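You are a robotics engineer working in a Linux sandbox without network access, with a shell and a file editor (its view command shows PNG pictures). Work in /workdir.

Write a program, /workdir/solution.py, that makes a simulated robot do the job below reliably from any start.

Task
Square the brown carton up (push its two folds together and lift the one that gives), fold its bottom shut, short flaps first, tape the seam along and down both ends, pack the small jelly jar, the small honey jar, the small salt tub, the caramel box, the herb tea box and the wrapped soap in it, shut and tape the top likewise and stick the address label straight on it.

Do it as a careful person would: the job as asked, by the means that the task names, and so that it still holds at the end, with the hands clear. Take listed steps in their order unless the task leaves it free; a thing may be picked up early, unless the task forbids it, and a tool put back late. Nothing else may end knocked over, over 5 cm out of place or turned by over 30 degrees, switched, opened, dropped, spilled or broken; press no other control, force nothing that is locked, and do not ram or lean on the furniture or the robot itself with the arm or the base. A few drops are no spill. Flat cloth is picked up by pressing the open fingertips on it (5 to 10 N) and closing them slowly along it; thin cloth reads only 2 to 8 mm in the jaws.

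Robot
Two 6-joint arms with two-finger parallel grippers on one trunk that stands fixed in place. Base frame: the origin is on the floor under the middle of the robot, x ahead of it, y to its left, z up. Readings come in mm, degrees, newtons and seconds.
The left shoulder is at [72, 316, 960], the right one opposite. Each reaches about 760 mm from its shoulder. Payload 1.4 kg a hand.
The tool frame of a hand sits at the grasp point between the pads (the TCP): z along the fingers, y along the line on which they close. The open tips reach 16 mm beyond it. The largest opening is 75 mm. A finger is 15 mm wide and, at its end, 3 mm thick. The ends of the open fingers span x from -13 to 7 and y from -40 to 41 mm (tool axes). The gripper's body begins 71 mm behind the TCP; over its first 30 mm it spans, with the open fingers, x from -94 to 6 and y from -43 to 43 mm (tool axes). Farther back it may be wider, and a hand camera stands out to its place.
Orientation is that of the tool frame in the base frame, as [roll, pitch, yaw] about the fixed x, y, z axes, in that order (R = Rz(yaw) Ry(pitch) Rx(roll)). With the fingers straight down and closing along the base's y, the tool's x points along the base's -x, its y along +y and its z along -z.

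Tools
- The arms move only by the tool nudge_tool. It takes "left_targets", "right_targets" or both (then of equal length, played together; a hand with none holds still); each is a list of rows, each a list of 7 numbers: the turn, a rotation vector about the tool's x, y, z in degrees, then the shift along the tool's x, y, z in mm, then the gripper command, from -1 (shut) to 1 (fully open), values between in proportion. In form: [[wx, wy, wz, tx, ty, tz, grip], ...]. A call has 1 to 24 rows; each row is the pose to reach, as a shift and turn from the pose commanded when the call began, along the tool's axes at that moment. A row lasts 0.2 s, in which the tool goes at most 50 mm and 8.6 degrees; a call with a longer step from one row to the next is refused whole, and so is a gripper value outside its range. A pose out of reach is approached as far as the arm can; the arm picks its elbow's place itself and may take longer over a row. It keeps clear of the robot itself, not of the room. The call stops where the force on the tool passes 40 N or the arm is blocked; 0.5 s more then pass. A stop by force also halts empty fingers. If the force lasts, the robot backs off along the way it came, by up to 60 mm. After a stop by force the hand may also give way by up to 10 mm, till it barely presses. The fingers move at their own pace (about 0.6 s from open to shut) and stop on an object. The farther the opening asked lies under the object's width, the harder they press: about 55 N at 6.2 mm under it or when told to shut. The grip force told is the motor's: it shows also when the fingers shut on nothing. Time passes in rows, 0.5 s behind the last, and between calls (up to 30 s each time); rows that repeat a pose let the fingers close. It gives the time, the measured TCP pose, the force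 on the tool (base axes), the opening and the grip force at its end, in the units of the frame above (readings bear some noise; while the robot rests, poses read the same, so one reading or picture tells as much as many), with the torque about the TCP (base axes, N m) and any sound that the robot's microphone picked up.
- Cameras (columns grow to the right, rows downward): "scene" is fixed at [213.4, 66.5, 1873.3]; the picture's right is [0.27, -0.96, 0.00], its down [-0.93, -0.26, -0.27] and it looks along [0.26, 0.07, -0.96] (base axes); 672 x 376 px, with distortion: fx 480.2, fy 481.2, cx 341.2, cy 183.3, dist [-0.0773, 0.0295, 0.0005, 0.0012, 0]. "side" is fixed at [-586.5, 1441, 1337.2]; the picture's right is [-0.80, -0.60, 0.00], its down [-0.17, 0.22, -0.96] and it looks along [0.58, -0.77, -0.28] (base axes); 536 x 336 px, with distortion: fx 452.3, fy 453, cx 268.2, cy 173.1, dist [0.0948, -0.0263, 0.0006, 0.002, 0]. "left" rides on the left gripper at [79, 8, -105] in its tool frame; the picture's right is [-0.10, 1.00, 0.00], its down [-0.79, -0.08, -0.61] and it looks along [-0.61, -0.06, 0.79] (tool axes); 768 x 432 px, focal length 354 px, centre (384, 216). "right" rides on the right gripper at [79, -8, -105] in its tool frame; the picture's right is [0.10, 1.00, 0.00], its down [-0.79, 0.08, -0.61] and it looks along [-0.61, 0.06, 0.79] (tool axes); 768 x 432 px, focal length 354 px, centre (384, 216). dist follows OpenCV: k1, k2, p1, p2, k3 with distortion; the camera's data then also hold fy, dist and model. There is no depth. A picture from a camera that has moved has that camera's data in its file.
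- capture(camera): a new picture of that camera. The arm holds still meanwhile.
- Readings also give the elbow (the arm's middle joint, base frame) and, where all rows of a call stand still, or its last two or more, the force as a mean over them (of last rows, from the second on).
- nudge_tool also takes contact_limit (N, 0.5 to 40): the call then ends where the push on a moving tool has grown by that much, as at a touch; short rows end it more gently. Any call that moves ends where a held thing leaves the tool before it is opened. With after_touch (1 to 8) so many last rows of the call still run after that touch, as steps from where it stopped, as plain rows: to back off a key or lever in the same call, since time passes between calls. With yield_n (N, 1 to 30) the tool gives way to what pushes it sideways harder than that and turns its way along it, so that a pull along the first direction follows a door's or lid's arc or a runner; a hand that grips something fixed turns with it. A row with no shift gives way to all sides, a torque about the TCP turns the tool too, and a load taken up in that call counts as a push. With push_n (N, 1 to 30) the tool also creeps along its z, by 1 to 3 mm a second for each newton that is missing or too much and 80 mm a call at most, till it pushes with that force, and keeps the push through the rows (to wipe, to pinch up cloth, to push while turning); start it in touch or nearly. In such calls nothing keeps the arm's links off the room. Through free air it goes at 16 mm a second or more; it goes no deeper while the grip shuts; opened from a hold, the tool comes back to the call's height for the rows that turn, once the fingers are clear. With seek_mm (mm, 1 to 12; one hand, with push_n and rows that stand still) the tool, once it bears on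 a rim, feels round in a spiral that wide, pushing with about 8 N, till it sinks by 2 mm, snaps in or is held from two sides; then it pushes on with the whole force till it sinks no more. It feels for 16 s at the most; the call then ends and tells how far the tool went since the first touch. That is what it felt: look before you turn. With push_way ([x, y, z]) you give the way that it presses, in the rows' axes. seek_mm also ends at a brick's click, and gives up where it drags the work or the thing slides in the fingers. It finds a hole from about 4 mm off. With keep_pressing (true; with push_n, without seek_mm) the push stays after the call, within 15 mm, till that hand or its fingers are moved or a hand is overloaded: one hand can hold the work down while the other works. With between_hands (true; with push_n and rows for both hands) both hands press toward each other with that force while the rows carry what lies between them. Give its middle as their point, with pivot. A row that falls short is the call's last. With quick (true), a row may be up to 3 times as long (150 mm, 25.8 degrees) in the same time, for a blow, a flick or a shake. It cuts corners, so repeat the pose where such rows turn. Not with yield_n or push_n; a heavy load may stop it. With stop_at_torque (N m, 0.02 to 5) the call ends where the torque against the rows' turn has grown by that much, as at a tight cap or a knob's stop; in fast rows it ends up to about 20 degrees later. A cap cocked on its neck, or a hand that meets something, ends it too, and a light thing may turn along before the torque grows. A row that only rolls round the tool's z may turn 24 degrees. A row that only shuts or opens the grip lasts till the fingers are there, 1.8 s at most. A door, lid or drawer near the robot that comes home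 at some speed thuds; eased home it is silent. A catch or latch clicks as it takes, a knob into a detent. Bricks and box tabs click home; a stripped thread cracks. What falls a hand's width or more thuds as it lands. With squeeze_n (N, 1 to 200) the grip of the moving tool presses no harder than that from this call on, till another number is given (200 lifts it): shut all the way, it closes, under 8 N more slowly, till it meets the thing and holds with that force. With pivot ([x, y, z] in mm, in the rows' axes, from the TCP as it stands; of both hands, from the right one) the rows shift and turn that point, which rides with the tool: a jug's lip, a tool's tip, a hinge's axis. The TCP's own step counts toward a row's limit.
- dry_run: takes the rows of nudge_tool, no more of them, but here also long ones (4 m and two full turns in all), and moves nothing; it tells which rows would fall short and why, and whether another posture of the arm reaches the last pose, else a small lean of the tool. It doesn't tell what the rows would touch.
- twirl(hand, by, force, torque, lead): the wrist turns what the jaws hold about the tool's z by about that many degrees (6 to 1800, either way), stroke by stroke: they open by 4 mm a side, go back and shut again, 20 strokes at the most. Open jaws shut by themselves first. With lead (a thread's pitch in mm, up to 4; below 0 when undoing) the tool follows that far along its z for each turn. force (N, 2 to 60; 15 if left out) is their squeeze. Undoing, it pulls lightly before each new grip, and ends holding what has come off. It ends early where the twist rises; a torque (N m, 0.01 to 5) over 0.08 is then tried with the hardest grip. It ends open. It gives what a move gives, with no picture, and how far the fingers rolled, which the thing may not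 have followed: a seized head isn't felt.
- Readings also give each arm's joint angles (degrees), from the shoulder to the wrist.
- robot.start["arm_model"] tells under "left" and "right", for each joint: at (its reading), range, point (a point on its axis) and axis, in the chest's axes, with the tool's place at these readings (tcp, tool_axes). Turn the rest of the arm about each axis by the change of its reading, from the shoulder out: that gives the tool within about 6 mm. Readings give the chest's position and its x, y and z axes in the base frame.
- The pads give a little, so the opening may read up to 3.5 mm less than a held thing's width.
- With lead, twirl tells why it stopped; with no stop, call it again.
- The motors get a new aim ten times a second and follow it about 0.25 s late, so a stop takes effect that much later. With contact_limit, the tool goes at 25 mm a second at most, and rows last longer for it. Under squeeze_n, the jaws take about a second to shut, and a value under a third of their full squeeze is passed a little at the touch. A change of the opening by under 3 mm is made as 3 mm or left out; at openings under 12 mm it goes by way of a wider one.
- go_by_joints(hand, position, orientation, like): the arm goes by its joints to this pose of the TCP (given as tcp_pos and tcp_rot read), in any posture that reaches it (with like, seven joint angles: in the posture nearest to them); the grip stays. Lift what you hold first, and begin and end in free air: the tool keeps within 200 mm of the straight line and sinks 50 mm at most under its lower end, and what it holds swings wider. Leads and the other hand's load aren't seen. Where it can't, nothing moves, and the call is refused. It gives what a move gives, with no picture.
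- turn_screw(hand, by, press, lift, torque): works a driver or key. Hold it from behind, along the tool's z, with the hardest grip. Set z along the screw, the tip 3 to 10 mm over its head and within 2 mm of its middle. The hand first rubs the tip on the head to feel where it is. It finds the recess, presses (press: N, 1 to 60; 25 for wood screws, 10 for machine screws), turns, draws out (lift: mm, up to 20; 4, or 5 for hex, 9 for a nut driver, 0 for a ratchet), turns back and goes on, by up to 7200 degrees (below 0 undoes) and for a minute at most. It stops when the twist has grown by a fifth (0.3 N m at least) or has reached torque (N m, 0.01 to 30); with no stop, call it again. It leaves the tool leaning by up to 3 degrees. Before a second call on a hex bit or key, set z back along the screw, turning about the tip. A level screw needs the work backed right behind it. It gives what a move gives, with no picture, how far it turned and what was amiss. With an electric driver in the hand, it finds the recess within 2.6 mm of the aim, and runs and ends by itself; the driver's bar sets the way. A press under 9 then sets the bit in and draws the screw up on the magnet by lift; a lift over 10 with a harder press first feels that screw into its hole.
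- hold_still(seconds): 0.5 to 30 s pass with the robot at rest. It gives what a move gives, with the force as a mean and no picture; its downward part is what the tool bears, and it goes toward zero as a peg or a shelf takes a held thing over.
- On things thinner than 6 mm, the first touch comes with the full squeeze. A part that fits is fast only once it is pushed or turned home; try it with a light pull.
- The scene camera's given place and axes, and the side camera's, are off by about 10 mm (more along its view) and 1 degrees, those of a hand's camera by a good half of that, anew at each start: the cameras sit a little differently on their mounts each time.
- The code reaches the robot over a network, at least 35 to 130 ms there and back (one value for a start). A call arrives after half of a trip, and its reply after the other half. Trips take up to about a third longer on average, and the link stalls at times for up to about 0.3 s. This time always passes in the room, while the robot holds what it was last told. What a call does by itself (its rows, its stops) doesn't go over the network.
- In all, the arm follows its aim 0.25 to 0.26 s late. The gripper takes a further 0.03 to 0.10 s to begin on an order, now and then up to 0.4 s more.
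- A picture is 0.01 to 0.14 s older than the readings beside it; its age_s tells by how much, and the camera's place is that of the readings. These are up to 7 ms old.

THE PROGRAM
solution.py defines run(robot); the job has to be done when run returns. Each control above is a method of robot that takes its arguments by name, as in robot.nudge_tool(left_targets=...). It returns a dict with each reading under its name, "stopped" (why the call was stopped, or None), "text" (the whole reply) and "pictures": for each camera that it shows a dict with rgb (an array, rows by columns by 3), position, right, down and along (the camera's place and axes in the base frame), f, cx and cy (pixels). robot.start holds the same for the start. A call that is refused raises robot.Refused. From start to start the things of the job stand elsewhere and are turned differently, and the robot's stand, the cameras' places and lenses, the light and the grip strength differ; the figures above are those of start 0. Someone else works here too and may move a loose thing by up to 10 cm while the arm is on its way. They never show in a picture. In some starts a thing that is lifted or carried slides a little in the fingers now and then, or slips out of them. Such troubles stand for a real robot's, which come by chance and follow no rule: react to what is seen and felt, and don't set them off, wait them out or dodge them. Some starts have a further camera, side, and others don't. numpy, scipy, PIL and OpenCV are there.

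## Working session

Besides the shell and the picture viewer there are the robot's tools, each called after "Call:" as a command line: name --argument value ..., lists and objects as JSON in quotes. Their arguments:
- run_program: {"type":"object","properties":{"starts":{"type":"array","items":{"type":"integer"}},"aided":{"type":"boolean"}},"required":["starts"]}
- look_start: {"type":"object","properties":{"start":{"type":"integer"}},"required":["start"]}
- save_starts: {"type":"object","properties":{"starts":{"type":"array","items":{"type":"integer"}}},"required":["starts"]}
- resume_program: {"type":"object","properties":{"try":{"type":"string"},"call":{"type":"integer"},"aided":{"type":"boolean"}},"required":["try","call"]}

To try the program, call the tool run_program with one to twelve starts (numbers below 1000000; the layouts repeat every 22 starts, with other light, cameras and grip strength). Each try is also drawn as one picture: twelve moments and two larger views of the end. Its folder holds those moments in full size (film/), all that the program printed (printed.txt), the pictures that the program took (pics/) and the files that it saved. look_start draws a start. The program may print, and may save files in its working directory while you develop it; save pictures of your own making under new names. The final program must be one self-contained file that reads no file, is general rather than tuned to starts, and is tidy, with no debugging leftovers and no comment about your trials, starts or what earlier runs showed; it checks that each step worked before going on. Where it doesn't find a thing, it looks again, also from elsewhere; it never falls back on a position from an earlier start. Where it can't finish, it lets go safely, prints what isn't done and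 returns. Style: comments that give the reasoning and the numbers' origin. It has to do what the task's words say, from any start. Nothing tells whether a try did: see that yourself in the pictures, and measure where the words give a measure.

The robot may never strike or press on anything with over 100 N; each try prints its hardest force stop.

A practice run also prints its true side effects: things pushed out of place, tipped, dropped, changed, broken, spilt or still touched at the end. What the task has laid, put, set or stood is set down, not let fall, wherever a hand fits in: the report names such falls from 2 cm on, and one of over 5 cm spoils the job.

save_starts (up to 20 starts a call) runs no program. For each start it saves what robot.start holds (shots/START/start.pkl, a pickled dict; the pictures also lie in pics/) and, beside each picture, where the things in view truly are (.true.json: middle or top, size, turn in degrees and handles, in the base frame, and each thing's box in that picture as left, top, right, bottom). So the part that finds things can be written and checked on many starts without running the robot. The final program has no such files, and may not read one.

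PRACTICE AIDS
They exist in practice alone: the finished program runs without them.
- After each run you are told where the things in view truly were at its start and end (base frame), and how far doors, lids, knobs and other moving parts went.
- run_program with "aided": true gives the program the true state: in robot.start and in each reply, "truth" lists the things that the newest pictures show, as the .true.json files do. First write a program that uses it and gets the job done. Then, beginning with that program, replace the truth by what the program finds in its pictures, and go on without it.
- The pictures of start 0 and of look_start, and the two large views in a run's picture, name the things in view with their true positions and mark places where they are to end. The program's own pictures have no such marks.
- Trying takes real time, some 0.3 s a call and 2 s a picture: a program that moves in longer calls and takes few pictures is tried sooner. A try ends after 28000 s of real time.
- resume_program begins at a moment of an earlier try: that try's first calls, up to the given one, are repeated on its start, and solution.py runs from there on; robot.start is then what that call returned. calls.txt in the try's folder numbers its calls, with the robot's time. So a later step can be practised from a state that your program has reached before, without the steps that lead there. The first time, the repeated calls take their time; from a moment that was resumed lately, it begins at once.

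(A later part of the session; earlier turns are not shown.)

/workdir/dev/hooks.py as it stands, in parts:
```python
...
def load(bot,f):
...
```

```bash
cd /workdir; for f in runs/031_start17/solution.py dev/fl2.py dev/fl3.py dev/fl4.py runs/0{44,46,47}_start17/solution.py; do echo "### $f"; cat $f; done; grep -n "def astride" -A14 dev/flaps.py; grep -n "class Box" -A32 dev/opt.py
```

```text
### runs/031_start17/solution.py
import sys; sys.path.insert(0,'/workdir/dev')
from job import *
def run(robot):
    b=start(robot,'030_start17','held'); L,R=b.L,b.R
    C=V(430,0,0)
    a=V(cosd(35),sind(35),0); d=np.cross(a,Z); O=C-110*a+Z*885
    def P(t,o=0): u=rot(Z,-t)@a; return O-75*d+u*190-np.cross(u,Z)*(4+o)
    T=tool(30,0,0,-50)
    b.move(L,P(-15,30)+Z*60,T,-1,joint=True,pt=TIP,tag=''); b.move(L,P(-15,30),pt=TIP,tag='')
    b.move(L,P(-4),pt=TIP,step=10); b.move(L,P(-15,30),pt=TIP,tag=''); b.move(L,P(-15,30)+Z*140,pt=TIP,tag=''); st(b)
    C,a,d=carton(b); print(C,a,d); b.save('sq')
    k=1
    def P(t,r=60,o=4): return C+k*110*a+Z*47+r*(Z*cosd(t)-k*a*sind(t))+o*(k*a*cosd(t)+Z*sind(t))
    T=tool(-5,0,0,az(a))
    b.move(L,P(0,130,40),T,joint=True,pt=TIP,tag=''); b.move(L,P(0,60,30),pt=TIP)
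    for top in (30,60,90,110,130,150):
        b.play({L:L.plan([(P(t),) for t in range(0,top+1,10)],pt=TIP,step=15)},tag=top); st(b)
        if top in(90,130): b.snap('left')
        b.play({L:L.plan([(P(t,60,4 if t else 15),) for t in range(top,-1,-10)],pt=TIP,step=15)},tag=''); st(b)
### dev/fl2.py
from flaps import *
def lean_in(B,k,R,sides=(1,-1)):
    """angle from the vertical of the hand's inner outline"""
    e=B.side(k)[0]; M=np.array([(x,y*w,-66) for x in(-80,2) for y in sides for w in(0,26)],float)
    m=np.einsum('...ij,kj->...ki',R,M); return np.degrees(np.arctan2(-m@e,m[...,2]).max(-1))
def push_pt(B,k,t,ph,al=0,s=20):
    e,H,_=B.side(k); w=B.n if k[0]=='a' else B.a; f=np.maximum(ph,t)[...,None]
    p=B.on(k,t,76,4)+np.asarray(al)[...,None]*w-s*(Z*cosd(f)-e*sind(f)); r=np.where(f>t,.076*cosd(f-t),(76-s)/1000)
    return p,-(e*cosd(f)+Z*sind(f))*TAU[k[0]]/r
def inner(sg,gap): return V(-3,-sg*(max(gap,4)/2+1.5),16)
def twist_way(B,kl,be,sg,u,T1=57,d=45):
    e=B.side(kl)[0]; oe,H,_=B.side('a-'); gap=40*(1-u)
    return H-oe*d+e*(55+15*min(1,1.3*u))-Z*2,astride(B,kl,'a-',8+(T1-8)*u,be,sg),gap
def plan_short(b,B,kl='n-',top=96):
    e=B.side(kl)[0]; al=12*(e@B.n); C=[(be,sg) for be in(20,30,40,50) for sg in(1,-1)]; P=[];Rs=[]; ts=(0,0,50,top)
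    for be,sg in C:
        R0=astride(B,kl,'a-',0,be,sg); ph=lean_in(B,'a-',R0,(-sg,)); p,R1,g=twist_way(B,kl,be,sg,1)
        P.append([push_pt(B,'a-',t,ph,al)[0]+Z*35*(i==0)-R0@inner(sg,75) for i,t in enumerate(ts)]+[p-R1@inner(sg,0)]); Rs.append([R0]*4+[R1])
    SR=score(b,b.R,np.array(P),np.array(Rs),[75]*4+[4],[B.boxes(angs((kl,'a-'),None,(t,0,0,0))) for t in ts+(top,)])
    als=(-20,0,20); C2=np.repeat(ALL,3,0); a2=np.tile(als,len(ALL)); ph=lean_in(B,'a+',C2)
    P2=np.stack([push_pt(B,'a+',t,ph,a2)[0]+Z*35*(i==0)-C2@TIP for i,t in enumerate(ts+(top,))],1)
    m=(vik('left',P2[:,0],C2)[1]>3)&(ph>5)&(ph<65); C2,a2,ph,P2=C2[m],a2[m],ph[m],P2[m]
    SL=score(b,b.L,P2,np.repeat(C2[:,None],5,1),[0]*5,[B.boxes(angs((kl,),t,(None,u,0,0))) for t,u in zip((0,0,0,0,57),ts+(top,))])
    j,i=pair(SL,SR,.15*np.minimum(ph,45)-.1*abs(a2),-.2*np.array(C)[:,0],top=150); print('   short',kl,C[i],describe(C2[j]),a2[j],ph[j].round()); return C[i],al,C2[j],a2[j]
def shorts(b,B,kl='n-',top=96):
    L,R=b.L,b.R; (be,sg),ar,T,al=plan_short(b,B,kl,top); R0=astride(B,kl,'a-',0,be,sg); b.mem['tw']=kl,be,sg,T,al
    A=[(L,'a+',T,al,TIP,-1,lean_in(B,'a+',T)),(R,'a-',R0,ar,inner(sg,75),1,lean_in(B,'a-',R0,(-sg,)))]
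    b.play({a:a.plan([(push_pt(B,k,0,ph,l)[0]+Z*35+B.side(k)[0]*12,T,g,0*X)],pt=pt,joint=True) for a,k,T,l,pt,g,ph in A},tag='')
    b.play({a:a.plan([(push_pt(B,k,0,ph,l)[0]+B.side(k)[0]*12,)],pt=pt,n=2) for a,k,T,l,pt,g,ph in A},tag='')
    for ts in((0,10,20,30),(40,50,60),(72,84,top)):
        b.play({a:a.plan([(push_pt(B,k,t,ph,l)[0],None,None,push_pt(B,k,t,ph,l)[1]*min(1,.5+t/20)) for t in ts],pt=pt,n=1) for a,k,T,l,pt,g,ph in A},tag='')
        print('  ',*[(where(a,B,k,pt),a.felt(pt)) for a,k,T,l,pt,g,ph in A]); st(b)
    b.save('short')
def twist(b,B):
    R=b.R; kl,be,sg,T,al=b.mem['tw']
    for U in((0,0,0),(.17,.33,.5),(.67,.83,1)):
        pl=[]
        for u in U:
            p,R1,gap=twist_way(B,kl,be,sg,u); pl+=R.plan([(p,R1,G(gap),-Z*5)],pt=inner(sg,gap),n=1)
        if U[0]==0: pl=[(q,G(75-35*(i+1)/3),f,w) for i,(q,g,f,w) in enumerate(R.plan([(p,R1,G(40),-Z*5)],pt=inner(sg,40),n=3))]
        b.play({R:pl},tag='twist'); st(b)
    b.save('twisted')
if __name__=='__main__':
    b=fake()
    for C,A in((V(428,0,847),33),(V(430,0,847),15),(V(490,0,847),30),(V(490,-60,847),15),(V(490,0,777),30)):
        print(C,A); B=Box(C,A)
        for kl in('n-','n+'): plan_short(b,B,kl)
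### dev/fl3.py
from fl2 import *
def be_of(t,be): return 15+(be-15)*np.clip((t-20)/50,0,1)
def near_way(B,kl,be,sg,t,al):
    R0=astride(B,kl,'a-',0,be_of(t,be),sg); p,f=push_pt(B,'a-',t,lean_in(B,'a-',R0,(-sg,)),al,22); return p,R0,f
def plan_short(b,B,kl='n-',top=94):
    e=B.side(kl)[0]; al=14*(e@B.n); C=[(be,sg) for be in(30,40,50) for sg in(1,-1)]; P=[];Rs=[]; ts=(0,0,50,top)
    for be,sg in C:
        W=[near_way(B,kl,be,sg,t,al) for t in ts]; p,R1,g=twist_way(B,kl,be,sg,1)
        P.append([w[0]+Z*35*(i==0)-w[1]@inner(sg,75) for i,w in enumerate(W)]+[p-R1@inner(sg,0)]); Rs.append([w[1] for w in W]+[R1])
    SR=score(b,b.R,np.array(P),np.array(Rs),[75]*4+[4],[B.boxes(angs((kl,'a-'),None,(top,0,0,0))) for t in ts+(top,)])
    als=(-30,-15,0); C2=np.repeat(ALL,3,0); a2=np.tile(als,len(ALL)); ph=lean_in(B,'a+',C2)
    P2=np.stack([push_pt(B,'a+',t,ph,a2)[0]+Z*35*(i==0)-C2@TIP for i,t in enumerate(ts)]+[B.on('a+',88,32,2)+a2[:,None]*B.n-C2@TIP],1)
    m=(vik('left',P2[:,0],C2)[1]>3)&(ph>25)&(ph<65); C2,a2,ph,P2=C2[m],a2[m],ph[m],P2[m]
    SL=score(b,b.L,P2,np.repeat(C2[:,None],5,1),[0]*5,[B.boxes(angs((kl,),t,(None,u,0,0))) for t,u in zip((0,0,0,0,57),ts+(top,))])
    SL=SL[:3]+((SL[3][0][:,[4]*5],SL[3][1]),)
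    j,i=pair(SL,SR,.15*np.minimum(ph,45)-.1*abs(a2),-.2*np.array(C)[:,0],top=150); print('   short',kl,C[i],describe(C2[j]),a2[j],ph[j].round()); return C[i],al,C2[j],a2[j]
def far_flap(b,B,kl='n-',top=94):
    L,R=b.L,b.R; (be,sg),ar,T,al=plan_short(b,B,kl,top); b.mem['tw']=kl,be,sg,T,al; b.mem['ar']=ar; ph=lean_in(B,'a+',T); hz=V(1,1,0)
    P=lambda t:push_pt(B,'a+',t,ph,al)
    b.move(L,P(0)[0]+Z*35+B.a*8,T,-1,0*X,pt=TIP,joint=True,tag='')
    for ts in((0,10,20,30),(40,50,60),(72,84,top)):
        b.play({L:L.plan([(P(t)[0],None,None,P(t)[1]*min(1,.3+t/15)) for t in ts],pt=TIP,n=1),R:R.plan([(None,None,None,-P(t)[1]*hz*.6) for t in ts],n=1)},tag='')
        print('  ',where(L,B,'a+',TIP),L.felt(TIP)); st(b)
    b.play({L:L.plan([(P(60)[0]+Z*5,None,None,0*X),(hook(B,ph,al)[0]+Z*25,)],pt=TIP,n=2),R:R.plan([(None,None,0,0*X)],n=3)},tag='')
    b.save('far')
def hook(B,ph,al,F=3.0):
    e,H,_=B.side('a+'); return H+3*e+Z*2+al*B.n-20*(Z*cosd(ph)-e*sind(ph)),-(e+Z*np.tan(np.radians(ph)))*F
def near_flap(b,B,top=94):
    L,R=b.L,b.R; kl,be,sg,T,al=b.mem['tw']; ar=b.mem['ar']; pt=inner(sg,75); W=lambda t:near_way(B,kl,be,sg,t,ar); ph=lean_in(B,'a+',T)
    b.move(R,R.aim[0]+V(10,0,40),tool(15)@tool().T@R.aim[1],tag='')
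    b.move(R,W(0)[0]+Z*35-B.a*18,W(0)[1],1,pt=pt,joint=True,tag='')
    p,f=hook(B,ph,al)
    b.play({R:R.plan([(W(0)[0]-B.a*12,)],pt=pt,n=2),L:L.plan([(p,None,None,f*.2)],pt=TIP,n=2)},tag='')
    H=B.side('a-')[1]+ar*B.n
    def go(steps):
        b.play({R:R.plan([(H+B.a*d+Z*h,astride(B,kl,'a-',0,t,sg),None,B.a*fh-Z*fv) for d,h,t,fh,fv,k in steps],pt=pt,n=1),
                L:L.plan([(None,None,None,f*k) for d,h,t,fh,fv,k in steps],pt=TIP,n=1)},tag='')
        print('  ',where(R,B,'a-',pt),R.felt(pt),where(L,B,'a+',TIP),L.felt(TIP)); st(b)
    go([(0,56,15,2,0,.6),(12,55,15,3.5,0,1),(24,53,15,3.5,.5,1),(34,50,15,3.5,1,1),(42,46,15,3.3,1.5,1)])
    go([(48,36,19,3,2.5,.9),(52,24,24,2.5,3.3,.7),(54,12,30,1.7,4,.5),(52,2,35,.8,4.5,.3),(48,-3,be,0,4.5,.2)])
    b.play({L:L.plan([(p+Z*30,None,None,0*X),(B.on('a+',55,58,10,al),),(B.on('a+',92,55,2,al),None,None,-Z*3)],pt=TIP,n=2)},tag='')
    print('  ',where(L,B,'a+',TIP),L.felt(TIP)); st(b)
    b.save('short')
if __name__=='__main__':
    b=fake()
    for C,A in((V(428,0,847),33),(V(430,0,847),15),(V(490,0,847),30),(V(490,-60,847),15),(V(490,0,777),30)):
        print(C,A); B=Box(C,A)
        for kl in('n-',): plan_short(b,B,kl)
### dev/fl4.py
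from fl3 import *
def push_cands(h,B,k,ts,als,lo=20,hi=65):
    C=np.repeat(ALL,len(als),0); al=np.tile(als,len(ALL)); ph=lean_in(B,k,C); m=(ph>lo)&(ph<hi)&(C[:,:,2]@B.side(k)[0]>-.1); C,al,ph=C[m],al[m],ph[m]
    P=np.stack([push_pt(B,k,t,ph,al)[0]+Z*35*(i==0)-C@TIP for i,t in enumerate(ts)],1)
    m=vik(h,P[:,0],C)[1]>3
    return C[m],al[m],ph[m],P[m]
def choose(b,a,B,k,ts,als,rest,oc,tag='',lo=20):
    C,al,ph,P=push_cands(a.h,B,k,ts,als,lo); n=len(ts)
    cl,mg,who,_=score(b,a,P,np.repeat(C[:,None],n,1),[0]*n,[B.boxes(angs((k,),None,rest))]*n,oc,cap=30)
    i=(cl+np.minimum(mg,12)-100*(mg<3)+.15*np.minimum(ph,45)-.05*abs(al)).argmax()
    print(f'  {tag} {a.h[0]} {k} {describe(C[i])} al {al[i]} ph {ph[i]:.0f} clear {cl[i]:.0f} {who[i]} marg {mg[i]:.0f}'); return C[i],al[i],ph[i]
def carried(B,a,p0,R0):
    D=a.R@R0.T; y=np.degrees(np.arctan2(D[1,0]-D[0,1],D[0,0]+D[1,1])); C=a.p+rot(Z,y)@(B.C-p0); C[2]=B.C[2]; return Box(C,B.az+y)
def pl_at(a,steps,pt):
    """rows that stand still and push with force f at world point p"""
    q=a.motor(*a.aim)[0]; return [(q,a.grip,(f,a.aim[1].T@(p-a.aim[0])),a.aim) for p,f in steps]
def lift(b,*A,h=90):
    pl={}
    for a in A:
        p,R=a.aim; u=unit((p-BASE[a.h])*V(1,1,0))
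        for t in range(0,50,5):
            R1=rot(np.cross(u,Z),t)@R
            if a.motor(p+Z*h,R1)[1]>4: break
        pl[a]=a.plan([(p+Z*h,R1,None,0*X)],step=30)
    b.play(pl,tag='')
def long_flaps(b,B,top=93):
    L,R=b.L,b.R; kl,be,sg,T,al=b.mem['tw']; hz=V(1,1,0)
    p,R1,_=twist_way(B,kl,be,sg,1); R2=astride(B,kl,'a-',33,be,sg)
    lift(b,L); b.move(R,p,R2,pt=inner(sg,0),tag=''); st(b); B0=B=box(b); ref=R.pose()
    T,al,ph=choose(b,L,B,'n+',(0,0,50,top),(20,40,60,80),(90,90,0,33),other(b,L),lo=35)
    def go(steps):
        e,H,_=B.side('n+'); W=[(H+al*B.a-e*d+Z*h,-e*fh-Z*fv) for d,h,fh,fv in steps]
        b.play({L:L.plan([(p,None,None,f) for p,f in W],pt=TIP,n=1),R:pl_at(R,[(p*hz+Z*H[2],-f*hz*.85) for p,f in W],None)},tag='')
        B1=carried(B0,R,*ref); print('  ',where(L,B1,'n+',TIP),L.felt(TIP),B1.C,round(B1.az)); st(b); return B1
    b.move(L,push_pt(B,'n+',0,ph,al)[0]+Z*35+B.n*8,T,-1,0*X,pt=TIP,joint=True,tag='')
    B=go([(-18,60,0,0),(-10,59,3,1.5),(2,58,5.5,3),(14,56,6,3.5),(26,52,6,4)])
    B=go([(36,46,6,4.5),(44,38,5.5,5.5),(50,28,4.5,6.5)])
    B=go([(55,16,3,7.5),(57,5,1.5,9),(57,0,0,14)])
    b.play({R:R.plan([(None,None,G(25),0*X)],n=3)},tag=''); st(b); b.save('left')
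    b.move(R,R.aim[0]-R.aim[1][:,2]*90,tag=''); st(b)
    T,al,ph=choose(b,R,B,'n-',(28,28,60,top),(-70,-50,-30),(90,90,92,28),other(b,R)); P=lambda t:push_pt(B,'n-',t,ph,al)
    b.move(R,P(28)[0]+Z*35-B.n*8,T,-1,0*X,pt=TIP,joint=True,tag='')
    for ts in((28,40,50,60),(72,84,top)):
        b.play({R:R.plan([(P(t)[0],None,None,P(t)[1]*min(1,(t-20)/30)) for t in ts],pt=TIP,n=1)},tag='')
        print('  ',where(R,B,'n-',TIP),R.felt(TIP)); st(b)
    b.save('long')
    lift(b,L,R); st(b); b.save('longup')
### runs/044_start17/solution.py
import sys; sys.path.insert(0,'/workdir/dev')
from fl3 import *
def run(robot):
    b=start(robot,'043_start17','far'); L,R=b.L,b.R
    B=box(b); near_flap(b,B); b.snap('right'); twist(b,B); b.snap('right')
### runs/046_start17/solution.py
import sys; sys.path.insert(0,'/workdir/dev')
from fl4 import *
def run(robot):
    b=start(robot,'044_start17','twisted'); L,R=b.L,b.R
    B=Box(V(427,5,846),35); long_flaps(b,B)
### runs/047_start17/solution.py
import sys; sys.path.insert(0,'/workdir/dev')
from tp import *
def run(robot):
    b=start(robot,'046_start17','left'); L,R=b.L,b.R
    B=Box(V(425,8,846),34); top=93
    b.move(R,R.aim[0]-R.aim[1][:,2]*70,tag='')
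    T,al,ph=choose(b,R,B,'n-',(28,28,60,top),(-70,-50,-30),(90,90,92,28),other(b,R)); P=lambda t:push_pt(B,'n-',t,ph,al)
    goto(b,R,P(28)[0]+Z*35-B.n*8,T,-1,B.boxes((90,90,92,28)),pt=TIP)
    for ts in((28,40,50,60),(72,84,top)):
        b.play({R:R.plan([(P(t)[0],None,None,P(t)[1]*min(1,(t-20)/30)) for t in ts],pt=TIP,n=1)},tag='')
        print('  ',where(R,B,'n-',TIP),R.felt(TIP)); st(b)
    lift(b,L,R); st(b); B=box(b); b.save('longup')
    from lib import look_near
    y=rot(Z,-35)@B.n; w=np.cross(y,Z); T=frame(-Z*cosd(40)+w*sind(40),y=y); p=V(B.C[0],B.C[1],top_of(B))-B.a*70
    goto(b,R,*look_near('right',V(450,-330,1000),V(620,-300,740),5),1,B.boxes((90,90,51,51))); b.snap('right'); print(truth(b,'red tape gun'))
    goto(b,L,p+Z*70,T,1,B.boxes((90,90,51,51)),pt=TIP)
    for S in(((40,75,2),(28,72,7),(18,65,10)),((10,55,13),(3,48,16),(0,42,19))):
        b.play({L:L.plan([(p+Z*h,None,G(g),-Z*f) for h,g,f in S],pt=TIP,n=2)}); st(b)
    b.save('hold'); b.snap('left')
24:def astride(B,kl,end,th,be,sg):
25-    e=B.side(kl)[0]; i=-B.side(end)[0]
26-    return frame((e*sind(th)-Z*cosd(th))*cosd(be)+i*sind(be),y=sg*(e*cosd(th)+Z*sind(th)))
27-def plan_twist(b,a,o,B,kl,end,T1=55,d=40):
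28-    far='a+' if end=='a-' else 'a-'; e=B.side(kl)[0]; oe,H,_=B.side(end)
29-    C=[(be,sg) for be in range(-20,60,10) for sg in(1,-1)]; P=[];Rs=[]
30-    for be,sg in C:
31-        R0=astride(B,kl,end,10,be,sg); R1=astride(B,kl,end,T1,be,sg); p0=H-oe*d+e*55; p1=H-oe*d+e*70
32-        P.append([p0+Z*85-R0@V(-3,-sg*21,16),p0-R0@V(-3,-sg*21,16),p1-R1@V(-3,-sg*4,16)]); Rs.append([R0,R0,R1])
33-    bx=[B.boxes(angs((kl,),None,(92,92,0,0)))]*3
34-    S=score(b,a,np.array(P),np.array(Rs),[40,40,4],bx)
35-    als=(0,-20,-40); C2=np.repeat(ALL,3,0); al=np.tile(als,len(ALL))
36-    P2=(B.on(far,92,50,2)+al[:,None]*e-C2@TIP)
37-    m=vik(o.h,P2,C2)[1]>3; C2=C2[m]; al=al[m]; P2=P2[m]
38-    S2=score(b,o,np.repeat(P2[:,None],3,1),np.repeat(C2[:,None],3,1),[0]*3,[B.boxes(angs((kl,),t,(None,92,0,0))) for t in(0,0,T1)])
53:class Box:
54-    """standing carton: C = middle of the walls, a = long axis; flaps up"""
55-    def __init__(s,C,az): s.C=np.asarray(C,float); s.az=az; s.a=V(cosd(az),sind(az),0); s.n=np.cross(Z,s.a)
56-    def side(s,k):  # 'a+','a-','n+','n-' -> outward, hinge middle, half length
57-        e=(s.a if k[0]=='a' else s.n)*(1 if k[1]=='+' else -1)
58-        return (e,s.C+110*e+47*Z,71) if k[0]=='a' else (e,s.C+75*e+50.5*Z,106)
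59-    def on(s,k,t,r=60,o=3,along=0):
60-        e,H,_=s.side(k); return H+r*(Z*cosd(t)-e*sind(t))+o*(e*cosd(t)+Z*sind(t))+along*(s.n if k[0]=='a' else s.a)
61-    def flap(s,k,t):
62-        e,H,w=s.side(k); u=Z*cosd(t)-e*sind(t); return (H+38*u,V(38,w,2),np.c_[u,np.cross(Z,e),np.cross(u,np.cross(Z,e))])
63-    def wall(s,k):
64-        e,H,w=s.side(k); return (V(H[0],H[1],(H[2]+720)/2),V((H[2]-720)/2,w+4,2),np.c_[Z,np.cross(Z,e),-e])
65-    def boxes(s,ang):
66-        return [s.flap(k,t) for k,t in zip(('a+','a-','n+','n-'),ang) if t is not None]+[s.wall(k) for k in ('a+','a-','n+','n-')]
67-if __name__=='__main__':
68-    import time
69-    R=ALL[::37]; p=V(400,-100,850)+0*R[:,0]
70-    q,m,_=vik('right',p,R); print(max(abs(ik('right',p[i],R[i])[0]-q[i]).max() for i in range(len(R))))
71-    i=20; print(abs(spheres('right',q[i],0)[0]-body('right',p,R,0)[0][i]).max())
72-def score(b,a,P,R,gaps,boxes,other=None,cap=20):
73-    """P[N,K,3] TCP, R[N,K,3,3] -> clear, margin, who, spheres"""
74-    N,K=P.shape[:2]; clear=np.full(N,float(cap)); marg=np.full(N,99.); who=np.full(N,'',object); S=[]
75-    for i in range(K):
76-        c,r,q,m=body(a.h,P[:,i],R[:,i],gaps[i]); q=q-a.off; S.append(c)
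77-        marg=np.minimum(marg,np.minimum(m,np.minimum(q-QLO,QHI-q).min(-1)))
78-        D={k:boxdist(c,v)-r for k,v in b.obst.items()}; D['table']=np.where(SOFT,99,c[...,2]-r-720)
79-        for j,v in enumerate(boxes[i]): D[j]=np.where(SOFT,99,boxdist(c,v)-r)
80-        if other: D['arm']=(np.linalg.norm(c[:,:,None]-other[0],axis=-1)-other[1]).min(-1)-r
81-        for k,d in D.items():
82-            w=d.min(-1)<clear; clear[w]=d.min(-1)[w]; who[w]=[f'{i}/{k}/{NAMES[j]}' for j in d.argmin(-1)[w]]
83-    return clear,marg,who,(np.stack(S,1),r)
84-def pair(sl,sr,bl=0,br=0,top=25):
85-    """best pair of candidates for both arms"""
```

```bash
cd /workdir; for f in dev/tp.py runs/0{49,51,53,54}_start17/solution.py dev/ex.py; do echo "### $f"; cat $f; done; grep -n "def grab_gun\|def pick_gun\|def gun" -A12 dev/lib.py | head -50
```

```text
### dev/tp.py
from path import *
def gun_spheres():
    o=[(u,0,0,15) for u in(-50,-25,0,25,50)]+[(133+30*cosd(t),25+30*sind(t),0,28) for t in range(0,360,60)]+[(235,-33,w,14) for w in(-16,16)]+[(195,-15,0,26),(90,-20,-24,18),(140,-28,-24,14)]
    o=np.array(o,float); return np.c_[(o[:,:3]-GRIP)@toolR(GAM),o[:,3]]
def top_of(B): return B.C[2]+52.5
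def gun_at(B,s,h,al):
    """roller centre s along the seam, h over the top"""
    return V(B.C[0],B.C[1],top_of(B)+h)+B.a*s,gunR(-B.a,al)@toolR(GAM)
def gun_q(B,s,h,al):
    p,R=gun_at(B,s,h,al); return ik('right',p-R@RPT,R)
def hold_cands(B,als=(-85,-65)):
    o=[]
    for al in als:
        for ps in(-45,-25,0,25,45):
            y=rot(Z,ps)@B.n; w=np.cross(y,Z)
            o+=[(al,ps,t,s,frame(-Z*cosd(t)+w*sind(t),y=s*y)) for t in(0,15,30,45) for s in(1,-1)]
    return o
if 0:
    b=fake(); b.R.held=gun_spheres()
    for C,Az in((V(425,8,846),34),(V(450,0,846),20),(V(480,0,846),20),(V(480,-50,846),10),(V(450,0,775),25)):
        B=Box(C,Az); print(C,Az)
        for s,h in((126,-50),(120,10),(40,12),(-40,12),(-120,10),(-126,-50)):
            out=[]
            for al in range(0,121,15):
                q,m=gun_q(B,s,h,al); c,r=qbody(b.R,q,24); cl=(boxdist(c,b.obst['mount'])-r).min()
                out.append(f'{al}:{m:4.0f}/{cl:<4.0f}' if m>0 and cl>0 else ' '*(len(str(al))+10))
            print(f'{s:5d} {h:4d}',*out)
        H=hold_cands(B); res=[]
        for al,ps,t,s,R in H:
            q,m=ik('left',V(C[0],C[1],top_of(B))+B.a*al-R@TIP,R)
            if m<5: continue
            c,r=qbody(b.L,q,45); ds=[]
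            for w in((126,-50,100),(120,10,95),(70,12,90),(30,12,90)):
                c2,r2=qbody(b.R,gun_q(B,*w)[0],24); ds.append((np.linalg.norm(c[:,None]-c2,axis=-1)-r[:,None]-r2).min())
            res.append((min(ds[:3]).round(),ds[3].round(),al,ps,t,s,round(m),(boxdist(c,b.obst['mount'])-r).min().round()))
        print([tuple(map(int,x)) for x in sorted(res)[::-1][:6]])
def take_gun(b,hp,yaw):
    a=b.R; G_=rot(Z,yaw); R=G_@toolR(GAM); p=hp+G_@GRIP; b.obst.pop('gun',None)
    goto(b,a,p+Z*90,R,1); b.play({a:a.plan([(p+Z*30,)])+a.plan([(p,)],step=12)},tag='')
    b.move(a,g=-1,n=4); a.load=(4.3,toolR(GAM).T@(V(105,10,0)-GRIP)); a.held=gun_spheres(); b.move(a,p+Z*130,step=25)
### runs/049_start17/solution.py
import sys; sys.path.insert(0,'/workdir/dev')
from tp import *
def run(robot):
    b=start(robot,'048_start17','over'); L,R=b.L,b.R
    B=Box(V(425,6,846),33); o=-B.n*20
    def go(s,h,al,f,step=12,tag=None):
        p,T=gun_at(B,s,h,al); b.move(R,p+o,T,f=f,pt=RPT,step=step,tag=tag)
    go(105,12,52,0*X); b.move(R,f=-Z*16,pt=RPT,n=3); b.snap('left')
    go(75,12,52,-Z*16-B.a*3); st(b)
    b.move(L,L.aim[0]-L.aim[1][:,2]*25+Z*10,f=0*X,tag=''); st(b)
    goto(b,L,*look_near('left',V(370,230,985),V(425,6,890),18),-1,B.boxes((90,90,90,90))); b.snap('left'); b.save('free')
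    for s in(20,-40,-100):
        go(s,12,48,-Z*16-B.a*3); b.snap('left'); st(b); tr(b,'gun')
    b.save('end')
### runs/051_start17/solution.py
import sys; sys.path.insert(0,'/workdir/dev')
from tp import *
def run(robot):
    b=start(robot,'049_start17','free'); L,R=b.L,b.R
    B=Box(V(425,6,846),33); o=-B.n*20
    def go(s,h,al,f,step=12,tag=None):
        p,T=gun_at(B,s,h,al); b.move(R,p+o,T,f=f,pt=RPT,step=step,tag=tag)
    def see(): b.snap('left'); tr(b,'gun','inside')
    go(75,25,48,0*X); see()
    go(40,18,48,0*X); see()
    go(10,12,48,-Z*1); see()
    go(-20,12,48,-Z*2.5); see()
    go(-50,12,48,-Z*4); see()
    go(-80,12,48,-Z*6); see()
    go(-105,12,46,-Z*8); see()
    p=V(425,6,898)+B.a*60+B.n*15
    T=best(b,L,[p+Z*30,p],[B.boxes((90,90,90,90))]*2,prefer=-Z,wp=.5)
    goto(b,L,p+Z*30,T,-1,B.boxes((90,90,90,90)),pt=TIP); b.move(L,p,f=-Z*10,pt=TIP,n=3,tag=''); b.move(L,f=-Z*25,pt=TIP,n=2); b.save('back')
    go(-120,10,45,-Z*6+B.a*2,6); go(-128,0,42,-Z*3+B.a*4,6); st(b)
    go(-128,-25,40,B.a*5,6); st(b)
    go(-128,-55,40,B.a*5,6); st(b); b.snap('side'); b.save('wall')
    for al in(50,60,70): go(-128,-55,al,B.a*5); st(b)
    goto(b,L,*look_near('left',V(215,110,985),V(333,-55,870),18),-1,B.boxes((90,90,90,90))); see()
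### runs/053_start17/solution.py
import sys; sys.path.insert(0,'/workdir/dev')
from tp import *
def run(robot):
    b=start(robot,'051_start17','back'); L,R=b.L,b.R
    B=Box(V(425,6,846),33); o=-B.n*12
    def go(s,h,al,f,step=12,tag=None):
        p,T=gun_at(B,s,h,al); b.move(R,p+o,T,f=f,pt=RPT,step=step,tag=''); print('   ',s,h,al,'roller',((R.p+R.R@RPT-B.C)@np.c_[B.a,B.n,Z]-Z*52).round(),R.felt(RPT)@np.c_[B.a,B.n,Z])
    def see(): b.snap('right'); tr(b,'gun','inside')
    see(); go(-130,14,42,-Z*3); see(); go(-150,-5,40,0*X); go(-150,-20,34,0*X); see()
    go(-135,-20,34,B.a*4); see(); go(-130,-20,34,B.a*7); go(-130,-20,34,B.a*9); see()
    go(-130,-40,34,B.a*9,6); go(-130,-60,34,B.a*9,6); see(); b.save('wall')
    go(-130,-20,28,B.a*9,6); see()
    go(-130,-60,34,B.a*9,6); go(-130,-60,54,B.a*4); go(-160,-50,45,0*X); see()
### runs/054_start17/solution.py
import sys; sys.path.insert(0,'/workdir/dev')
from tp import *
def run(robot):
    b=start(robot,'053_start17','wall'); L,R=b.L,b.R
    B=Box(V(425,6,846),33); o=-B.n*12
    def go(s,h,al,f,step=12,tag=None):
        p,T=gun_at(B,s,h,al); b.move(R,p+o,T,f=f,pt=RPT,step=step,tag=''); print('   ',s,h,al,'roller',((R.p+R.R@RPT-B.C)@np.c_[B.a,B.n,Z]-Z*52).round(),R.felt(RPT)@np.c_[B.a,B.n,Z])
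    go(-130,-60,54,B.a*4); go(-150,-50,45,0*X); go(-145,0,42,0*X,25); go(-110,35,35,0*X,25); go(-40,35,20,0*X,25); go(-10,30,11,0*X,25)
    go(-10,12,11,-Z*3); go(-10,12,11,-Z*5); go(-20,12,11,-Z*7); go(-45,12,13,-Z*9); go(-45,40,30,0*X)
    p,T=gun_at(B,100,60,45); 
    b.move(L,L.aim[0]+Z*40,f=0*X,tag=''); park(b,L)
    b.move(R,p,T,pt=RPT); 
    goto(b,L,*look_near('left',V(215,50,960),V(333,-55,860),18),-1,B.boxes((90,90,90,90))); b.snap('left'); st(b)
### dev/ex.py
from core import *
def start(robot,run=None,ck=None,cal='start0'):
    b=Bot(robot)
    if run: b.restore(run,ck)
    else:
        C=pickle.load(open(f'/workdir/dev/cal_{cal}.pkl','rb'))
        for a in (b.L,b.R): x=C[a.h]; a.off=x[:6]; a.cam=x[6:12]; a.flex=x[12:]; a.sync()
    return b
def settle(b,a,n=2,tol=2.5,tag='settle'):
    for i in range(n):
        if np.linalg.norm(a.p-a.aim[0])<tol: break
        a.trim=a.trim+a.motor(*a.aim)[0]-a.q(); b.move(a,tag='')
    b.show(a,tag)
def look(b,a,eye,at,lift=20,g=-1):
    b.move(a,*look_near(a.h,eye,at,lift),g,joint=True,tag=''); b.snap(a.h)
GAM=30; GRIP=V(45,0,-12); RPT=toolR(GAM).T@(ROLLER-GRIP)
def pick_gun(b):
    a=b.R; G=rot(Z,45); R=G@toolR(GAM); p=V(545,-319,749)+G@GRIP
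    b.move(a,p+Z*120,R,1,joint=True); b.move(a,p+Z*40); b.move(a,p,step=10); settle(b,a); a.trim*=0
    b.move(a,g=-1,n=5); a.load=(4.3,toolR(GAM).T@(V(105,10,0)-GRIP)); b.move(a,p+Z*180,step=20)
def lean(az,deg,y):
    """tool pointing down, leaning its tips toward azimuth az by deg; closing axis near y"""
    return frame(V(cosd(az)*sind(deg),sind(az)*sind(deg),-cosd(deg)),y=y)
RD=frame(-Z,x=-X)
def tool(fwd=0,side=0,spin=0,yaw=0):
    """down; spin about own axis (ccw from above), tips toward +y by side, tips forward by fwd, all in a frame yawed by yaw"""
    return rot(Z,yaw)@rot(Y,-fwd)@rot(X,side)@rot(Z,spin)@RD
def truth(b,name):
    for t in b.r.get('truth',[]):
        if t['name']==name: b.mem[name]=t
    return b.mem.get(name)
def st(b,cam='scene'):
    b.snap(cam); T={t['name']:t for t in b.r['truth']}; o=''
    for k in ('brown carton','brown carton inside'):
        if k in T: t=T[k]; o+=f" {k[6:7]}{k[13:15]} {[int(v) for v in t.get('centre',t.get('top'))]} yaw {t.get('yaw')} tilt {t.get('tilt')};"
    for k,t in sorted(T.items(),key=lambda kt:kt[0].split()[::-1]):
        if 'now' in t: o+=' '+''.join(w[0] for w in k.split()[2:4])+f"={t['now']:.0f}"
    print('    ',o)
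TIP=V(-3,0,16); PAD=V(-3,-37.5,13)
def pickplace(b,a,p,q,R=None):
    R=tool(0,0,0,0) if R is None else R
    b.move(a,p+Z*90,R,1,joint=True,tag=''); b.move(a,p,step=20,tag=''); b.move(a,g=-1,n=4,tag=''); b.move(a,p+Z*110,tag='')
    b.move(a,q+Z*110,joint=True,tag=''); b.move(a,q,step=20,tag=''); b.move(a,g=1,n=4,tag=''); b.move(a,q+Z*110,tag='')
def both(b,pl,pr,fl,fr,n=3,tag=None,Rl=None,Rr=None,ptl=TIP,ptr=TIP):
    b.play({b.L:b.L.plan([(pl,Rl,None,fl)],pt=ptl,n=n),b.R:b.R.plan([(pr,Rr,None,fr)],pt=ptr,n=n)},tag=tag)
87:def gunR(D,al):
88-    u=-D*cosd(al)-Z*sind(al); v=-D*sind(al)+Z*cosd(al); return np.c_[u,v,np.cross(u,v)]
89-ROLLER=V(235,-33,0)
90-def hold(b,h,g,n=4,**kw):
91-    p,R=b.pose(h); r=b.play({h:[(p,R,g)]*n},**kw)
92-    if b.verbose: b.show('grip',[h])
93-    return r
94-def tr(b,*keys):
95-    for t in b.r.get('truth',[]):
96-        if any(k in t['name'] for k in keys):
97-            n=t['name'].replace('brown carton','c').replace(' flap','').replace('bottom','B').replace('top','T')
98-            print('  ',n,t['now'] if 'now' in t else (t.get('centre',t.get('top')),t.get('yaw'),t.get('tilt')),end=';')
99-    print()
```

View /workdir/start0/pics/000_scene.png

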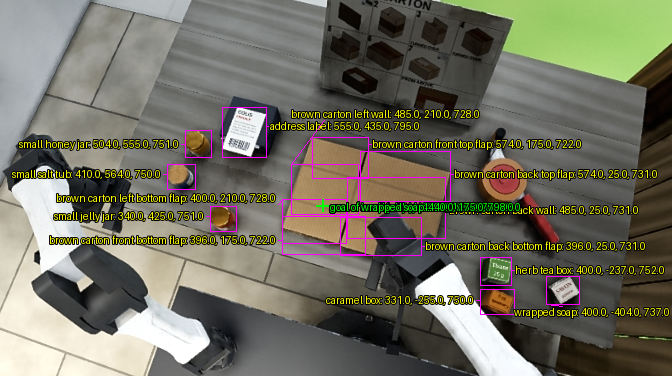

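```bash
cd /workdir; cat > /tmp/lay.py <<'E'
import json,glob,pickle
N={'brown carton':'C','red tape gun':'G','address label':'Lb','herb tea box':'tea','small jelly jar':'jel','small salt tub':'sal','caramel box':'car','small honey jar':'hon','wrapped soap':'soa'}
import numpy as np
for s in range(22):
    T={}
    for f in glob.glob(f'/workdir/shots/{s}/pics/*.true.json'):
        d=json.load(open(f)); d=d if isinstance(d,list) else d.get('things',d)
        for t in d: T[t['name']]=t
    o=f'{s:2d}'
    for k,n in N.items():
        if k in T:
            t=T[k]; c=t['centre']
            if n=='C': c=[c[0]+75*np.cos(np.radians(t['yaw'])),c[1]+75*np.sin(np.radians(t['yaw']))]
            if n=='G': c=t['handles'][0]
            o+=f" {n}{c[0]:.0f},{c[1]:.0f}"+(f",{t['yaw']+90*(n=='Lb'):.0f}" if n in('C','G','Lb') else '')
    print(o)
print(T.keys())
E
python3 /tmp/lay.py
```

```text
 0 C485,100,-90 Lb555,435,0 tea400,-237 jel340,425 sal410,564 car331,-255 hon504,555 soa400,-404
 1 C526,-114,-100 Lb659,353,-9 tea419,-373 jel438,242 sal525,496 car377,-52 hon545,364 soa419,-461
 2 C523,-33,-76 Lb698,325,-32 tea437,-357 jel498,254 sal417,254 car398,-213 hon542,456 soa412,-453
 3 C380,-16,-78 Lb504,385,12 tea301,-369 jel370,397 sal610,220 car320,-263 hon318,269 soa303,-492
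 4 C445,-35,-113 Lb563,261,-21 tea315,-417 jel358,284 sal332,403 car315,-237 hon567,372 soa310,-554
 5 C399,-30,-71 Lb467,282,-25 tea358,-371 jel425,487 sal342,341 car320,-279 hon332,524 soa341,-502
 6 C417,103,-93 G563,-392,33 Lb622,353,27 tea364,-297 jel363,373 sal410,467 car422,-165 hon444,340 soa390,-438
 7 C528,121,-102 G647,-314,46 Lb747,434,-6 tea486,-194 jel590,434 sal486,562 car494,-109 hon643,581 soa491,-340
 8 C466,59,-61 Lb578,424,18 tea357,-278 jel352,292 sal415,390 car382,-146 hon559,305 soa398,-442
 9 C521,109,-54 Lb563,470,17 tea366,-135 jel419,429 sal551,598 car364,2 hon410,520 soa386,-399
10 G545,-269,45 Lb555,485,0 tea360,-93 jel508,632 sal437,659 car340,-223 hon442,427 soa357,-330
11 C540,8,-100 Lb657,318,31 tea385,-334 jel503,304 sal443,480 car431,-258 hon534,448 soa442,-435
12 C349,39,-86 Lb634,353,-8 tea325,-322 jel409,344 sal325,498 car338,-197 hon318,343 soa316,-418
13 C446,4,-99 Lb585,334,2 tea379,-349 jel520,467 sal430,295 car397,-253 hon360,385 soa381,-507
14 C493,161,-63 Lb450,529,16 tea345,-109 jel320,163 sal395,702 car318,17 hon337,466 soa372,-259
15 C500,119,-101 Lb705,433,-33 tea405,-102 jel414,375 sal605,549 car449,-266 hon424,482 soa424,-353
16 C533,47,-107 Lb605,385,0 tea382,-212 jel539,518 sal412,531 car450,-200 hon384,335 soa409,-370
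17 C485,0,-90 Lb555,335,0 tea327,-334 jel433,266 sal341,399 car333,-496 hon507,452 soa347,-421
18 C435,-68,-63 Lb524,322,29 tea310,-385 jel445,200 sal325,332 car330,-249 hon308,252 soa309,-497
19 C435,0,-90 Lb505,335,0 tea350,-337 jel362,387 sal480,237 car290,-399 hon395,480 soa277,-161
20 C563,32,-90 Lb553,422,17 tea364,-42 jel356,400 sal439,444 car404,-231 hon409,287 soa388,-375
21 G613,-370,52 Lb676,423,16 tea449,-97 jel390,220 sal429,598 car467,-246 hon477,449 soa432,-338
dict_keys(['small jelly jar', 'brown carton inside', 'small honey jar', 'small salt tub', 'caramel box', 'herb tea box', 'wrapped soap', 'address label', 'brown carton back bottom flap', 'brown carton right bottom flap', 'brown carton front bottom flap', 'brown carton left bottom flap', 'red tape gun', 'brown carton back wall', 'brown carton left wall'])
```

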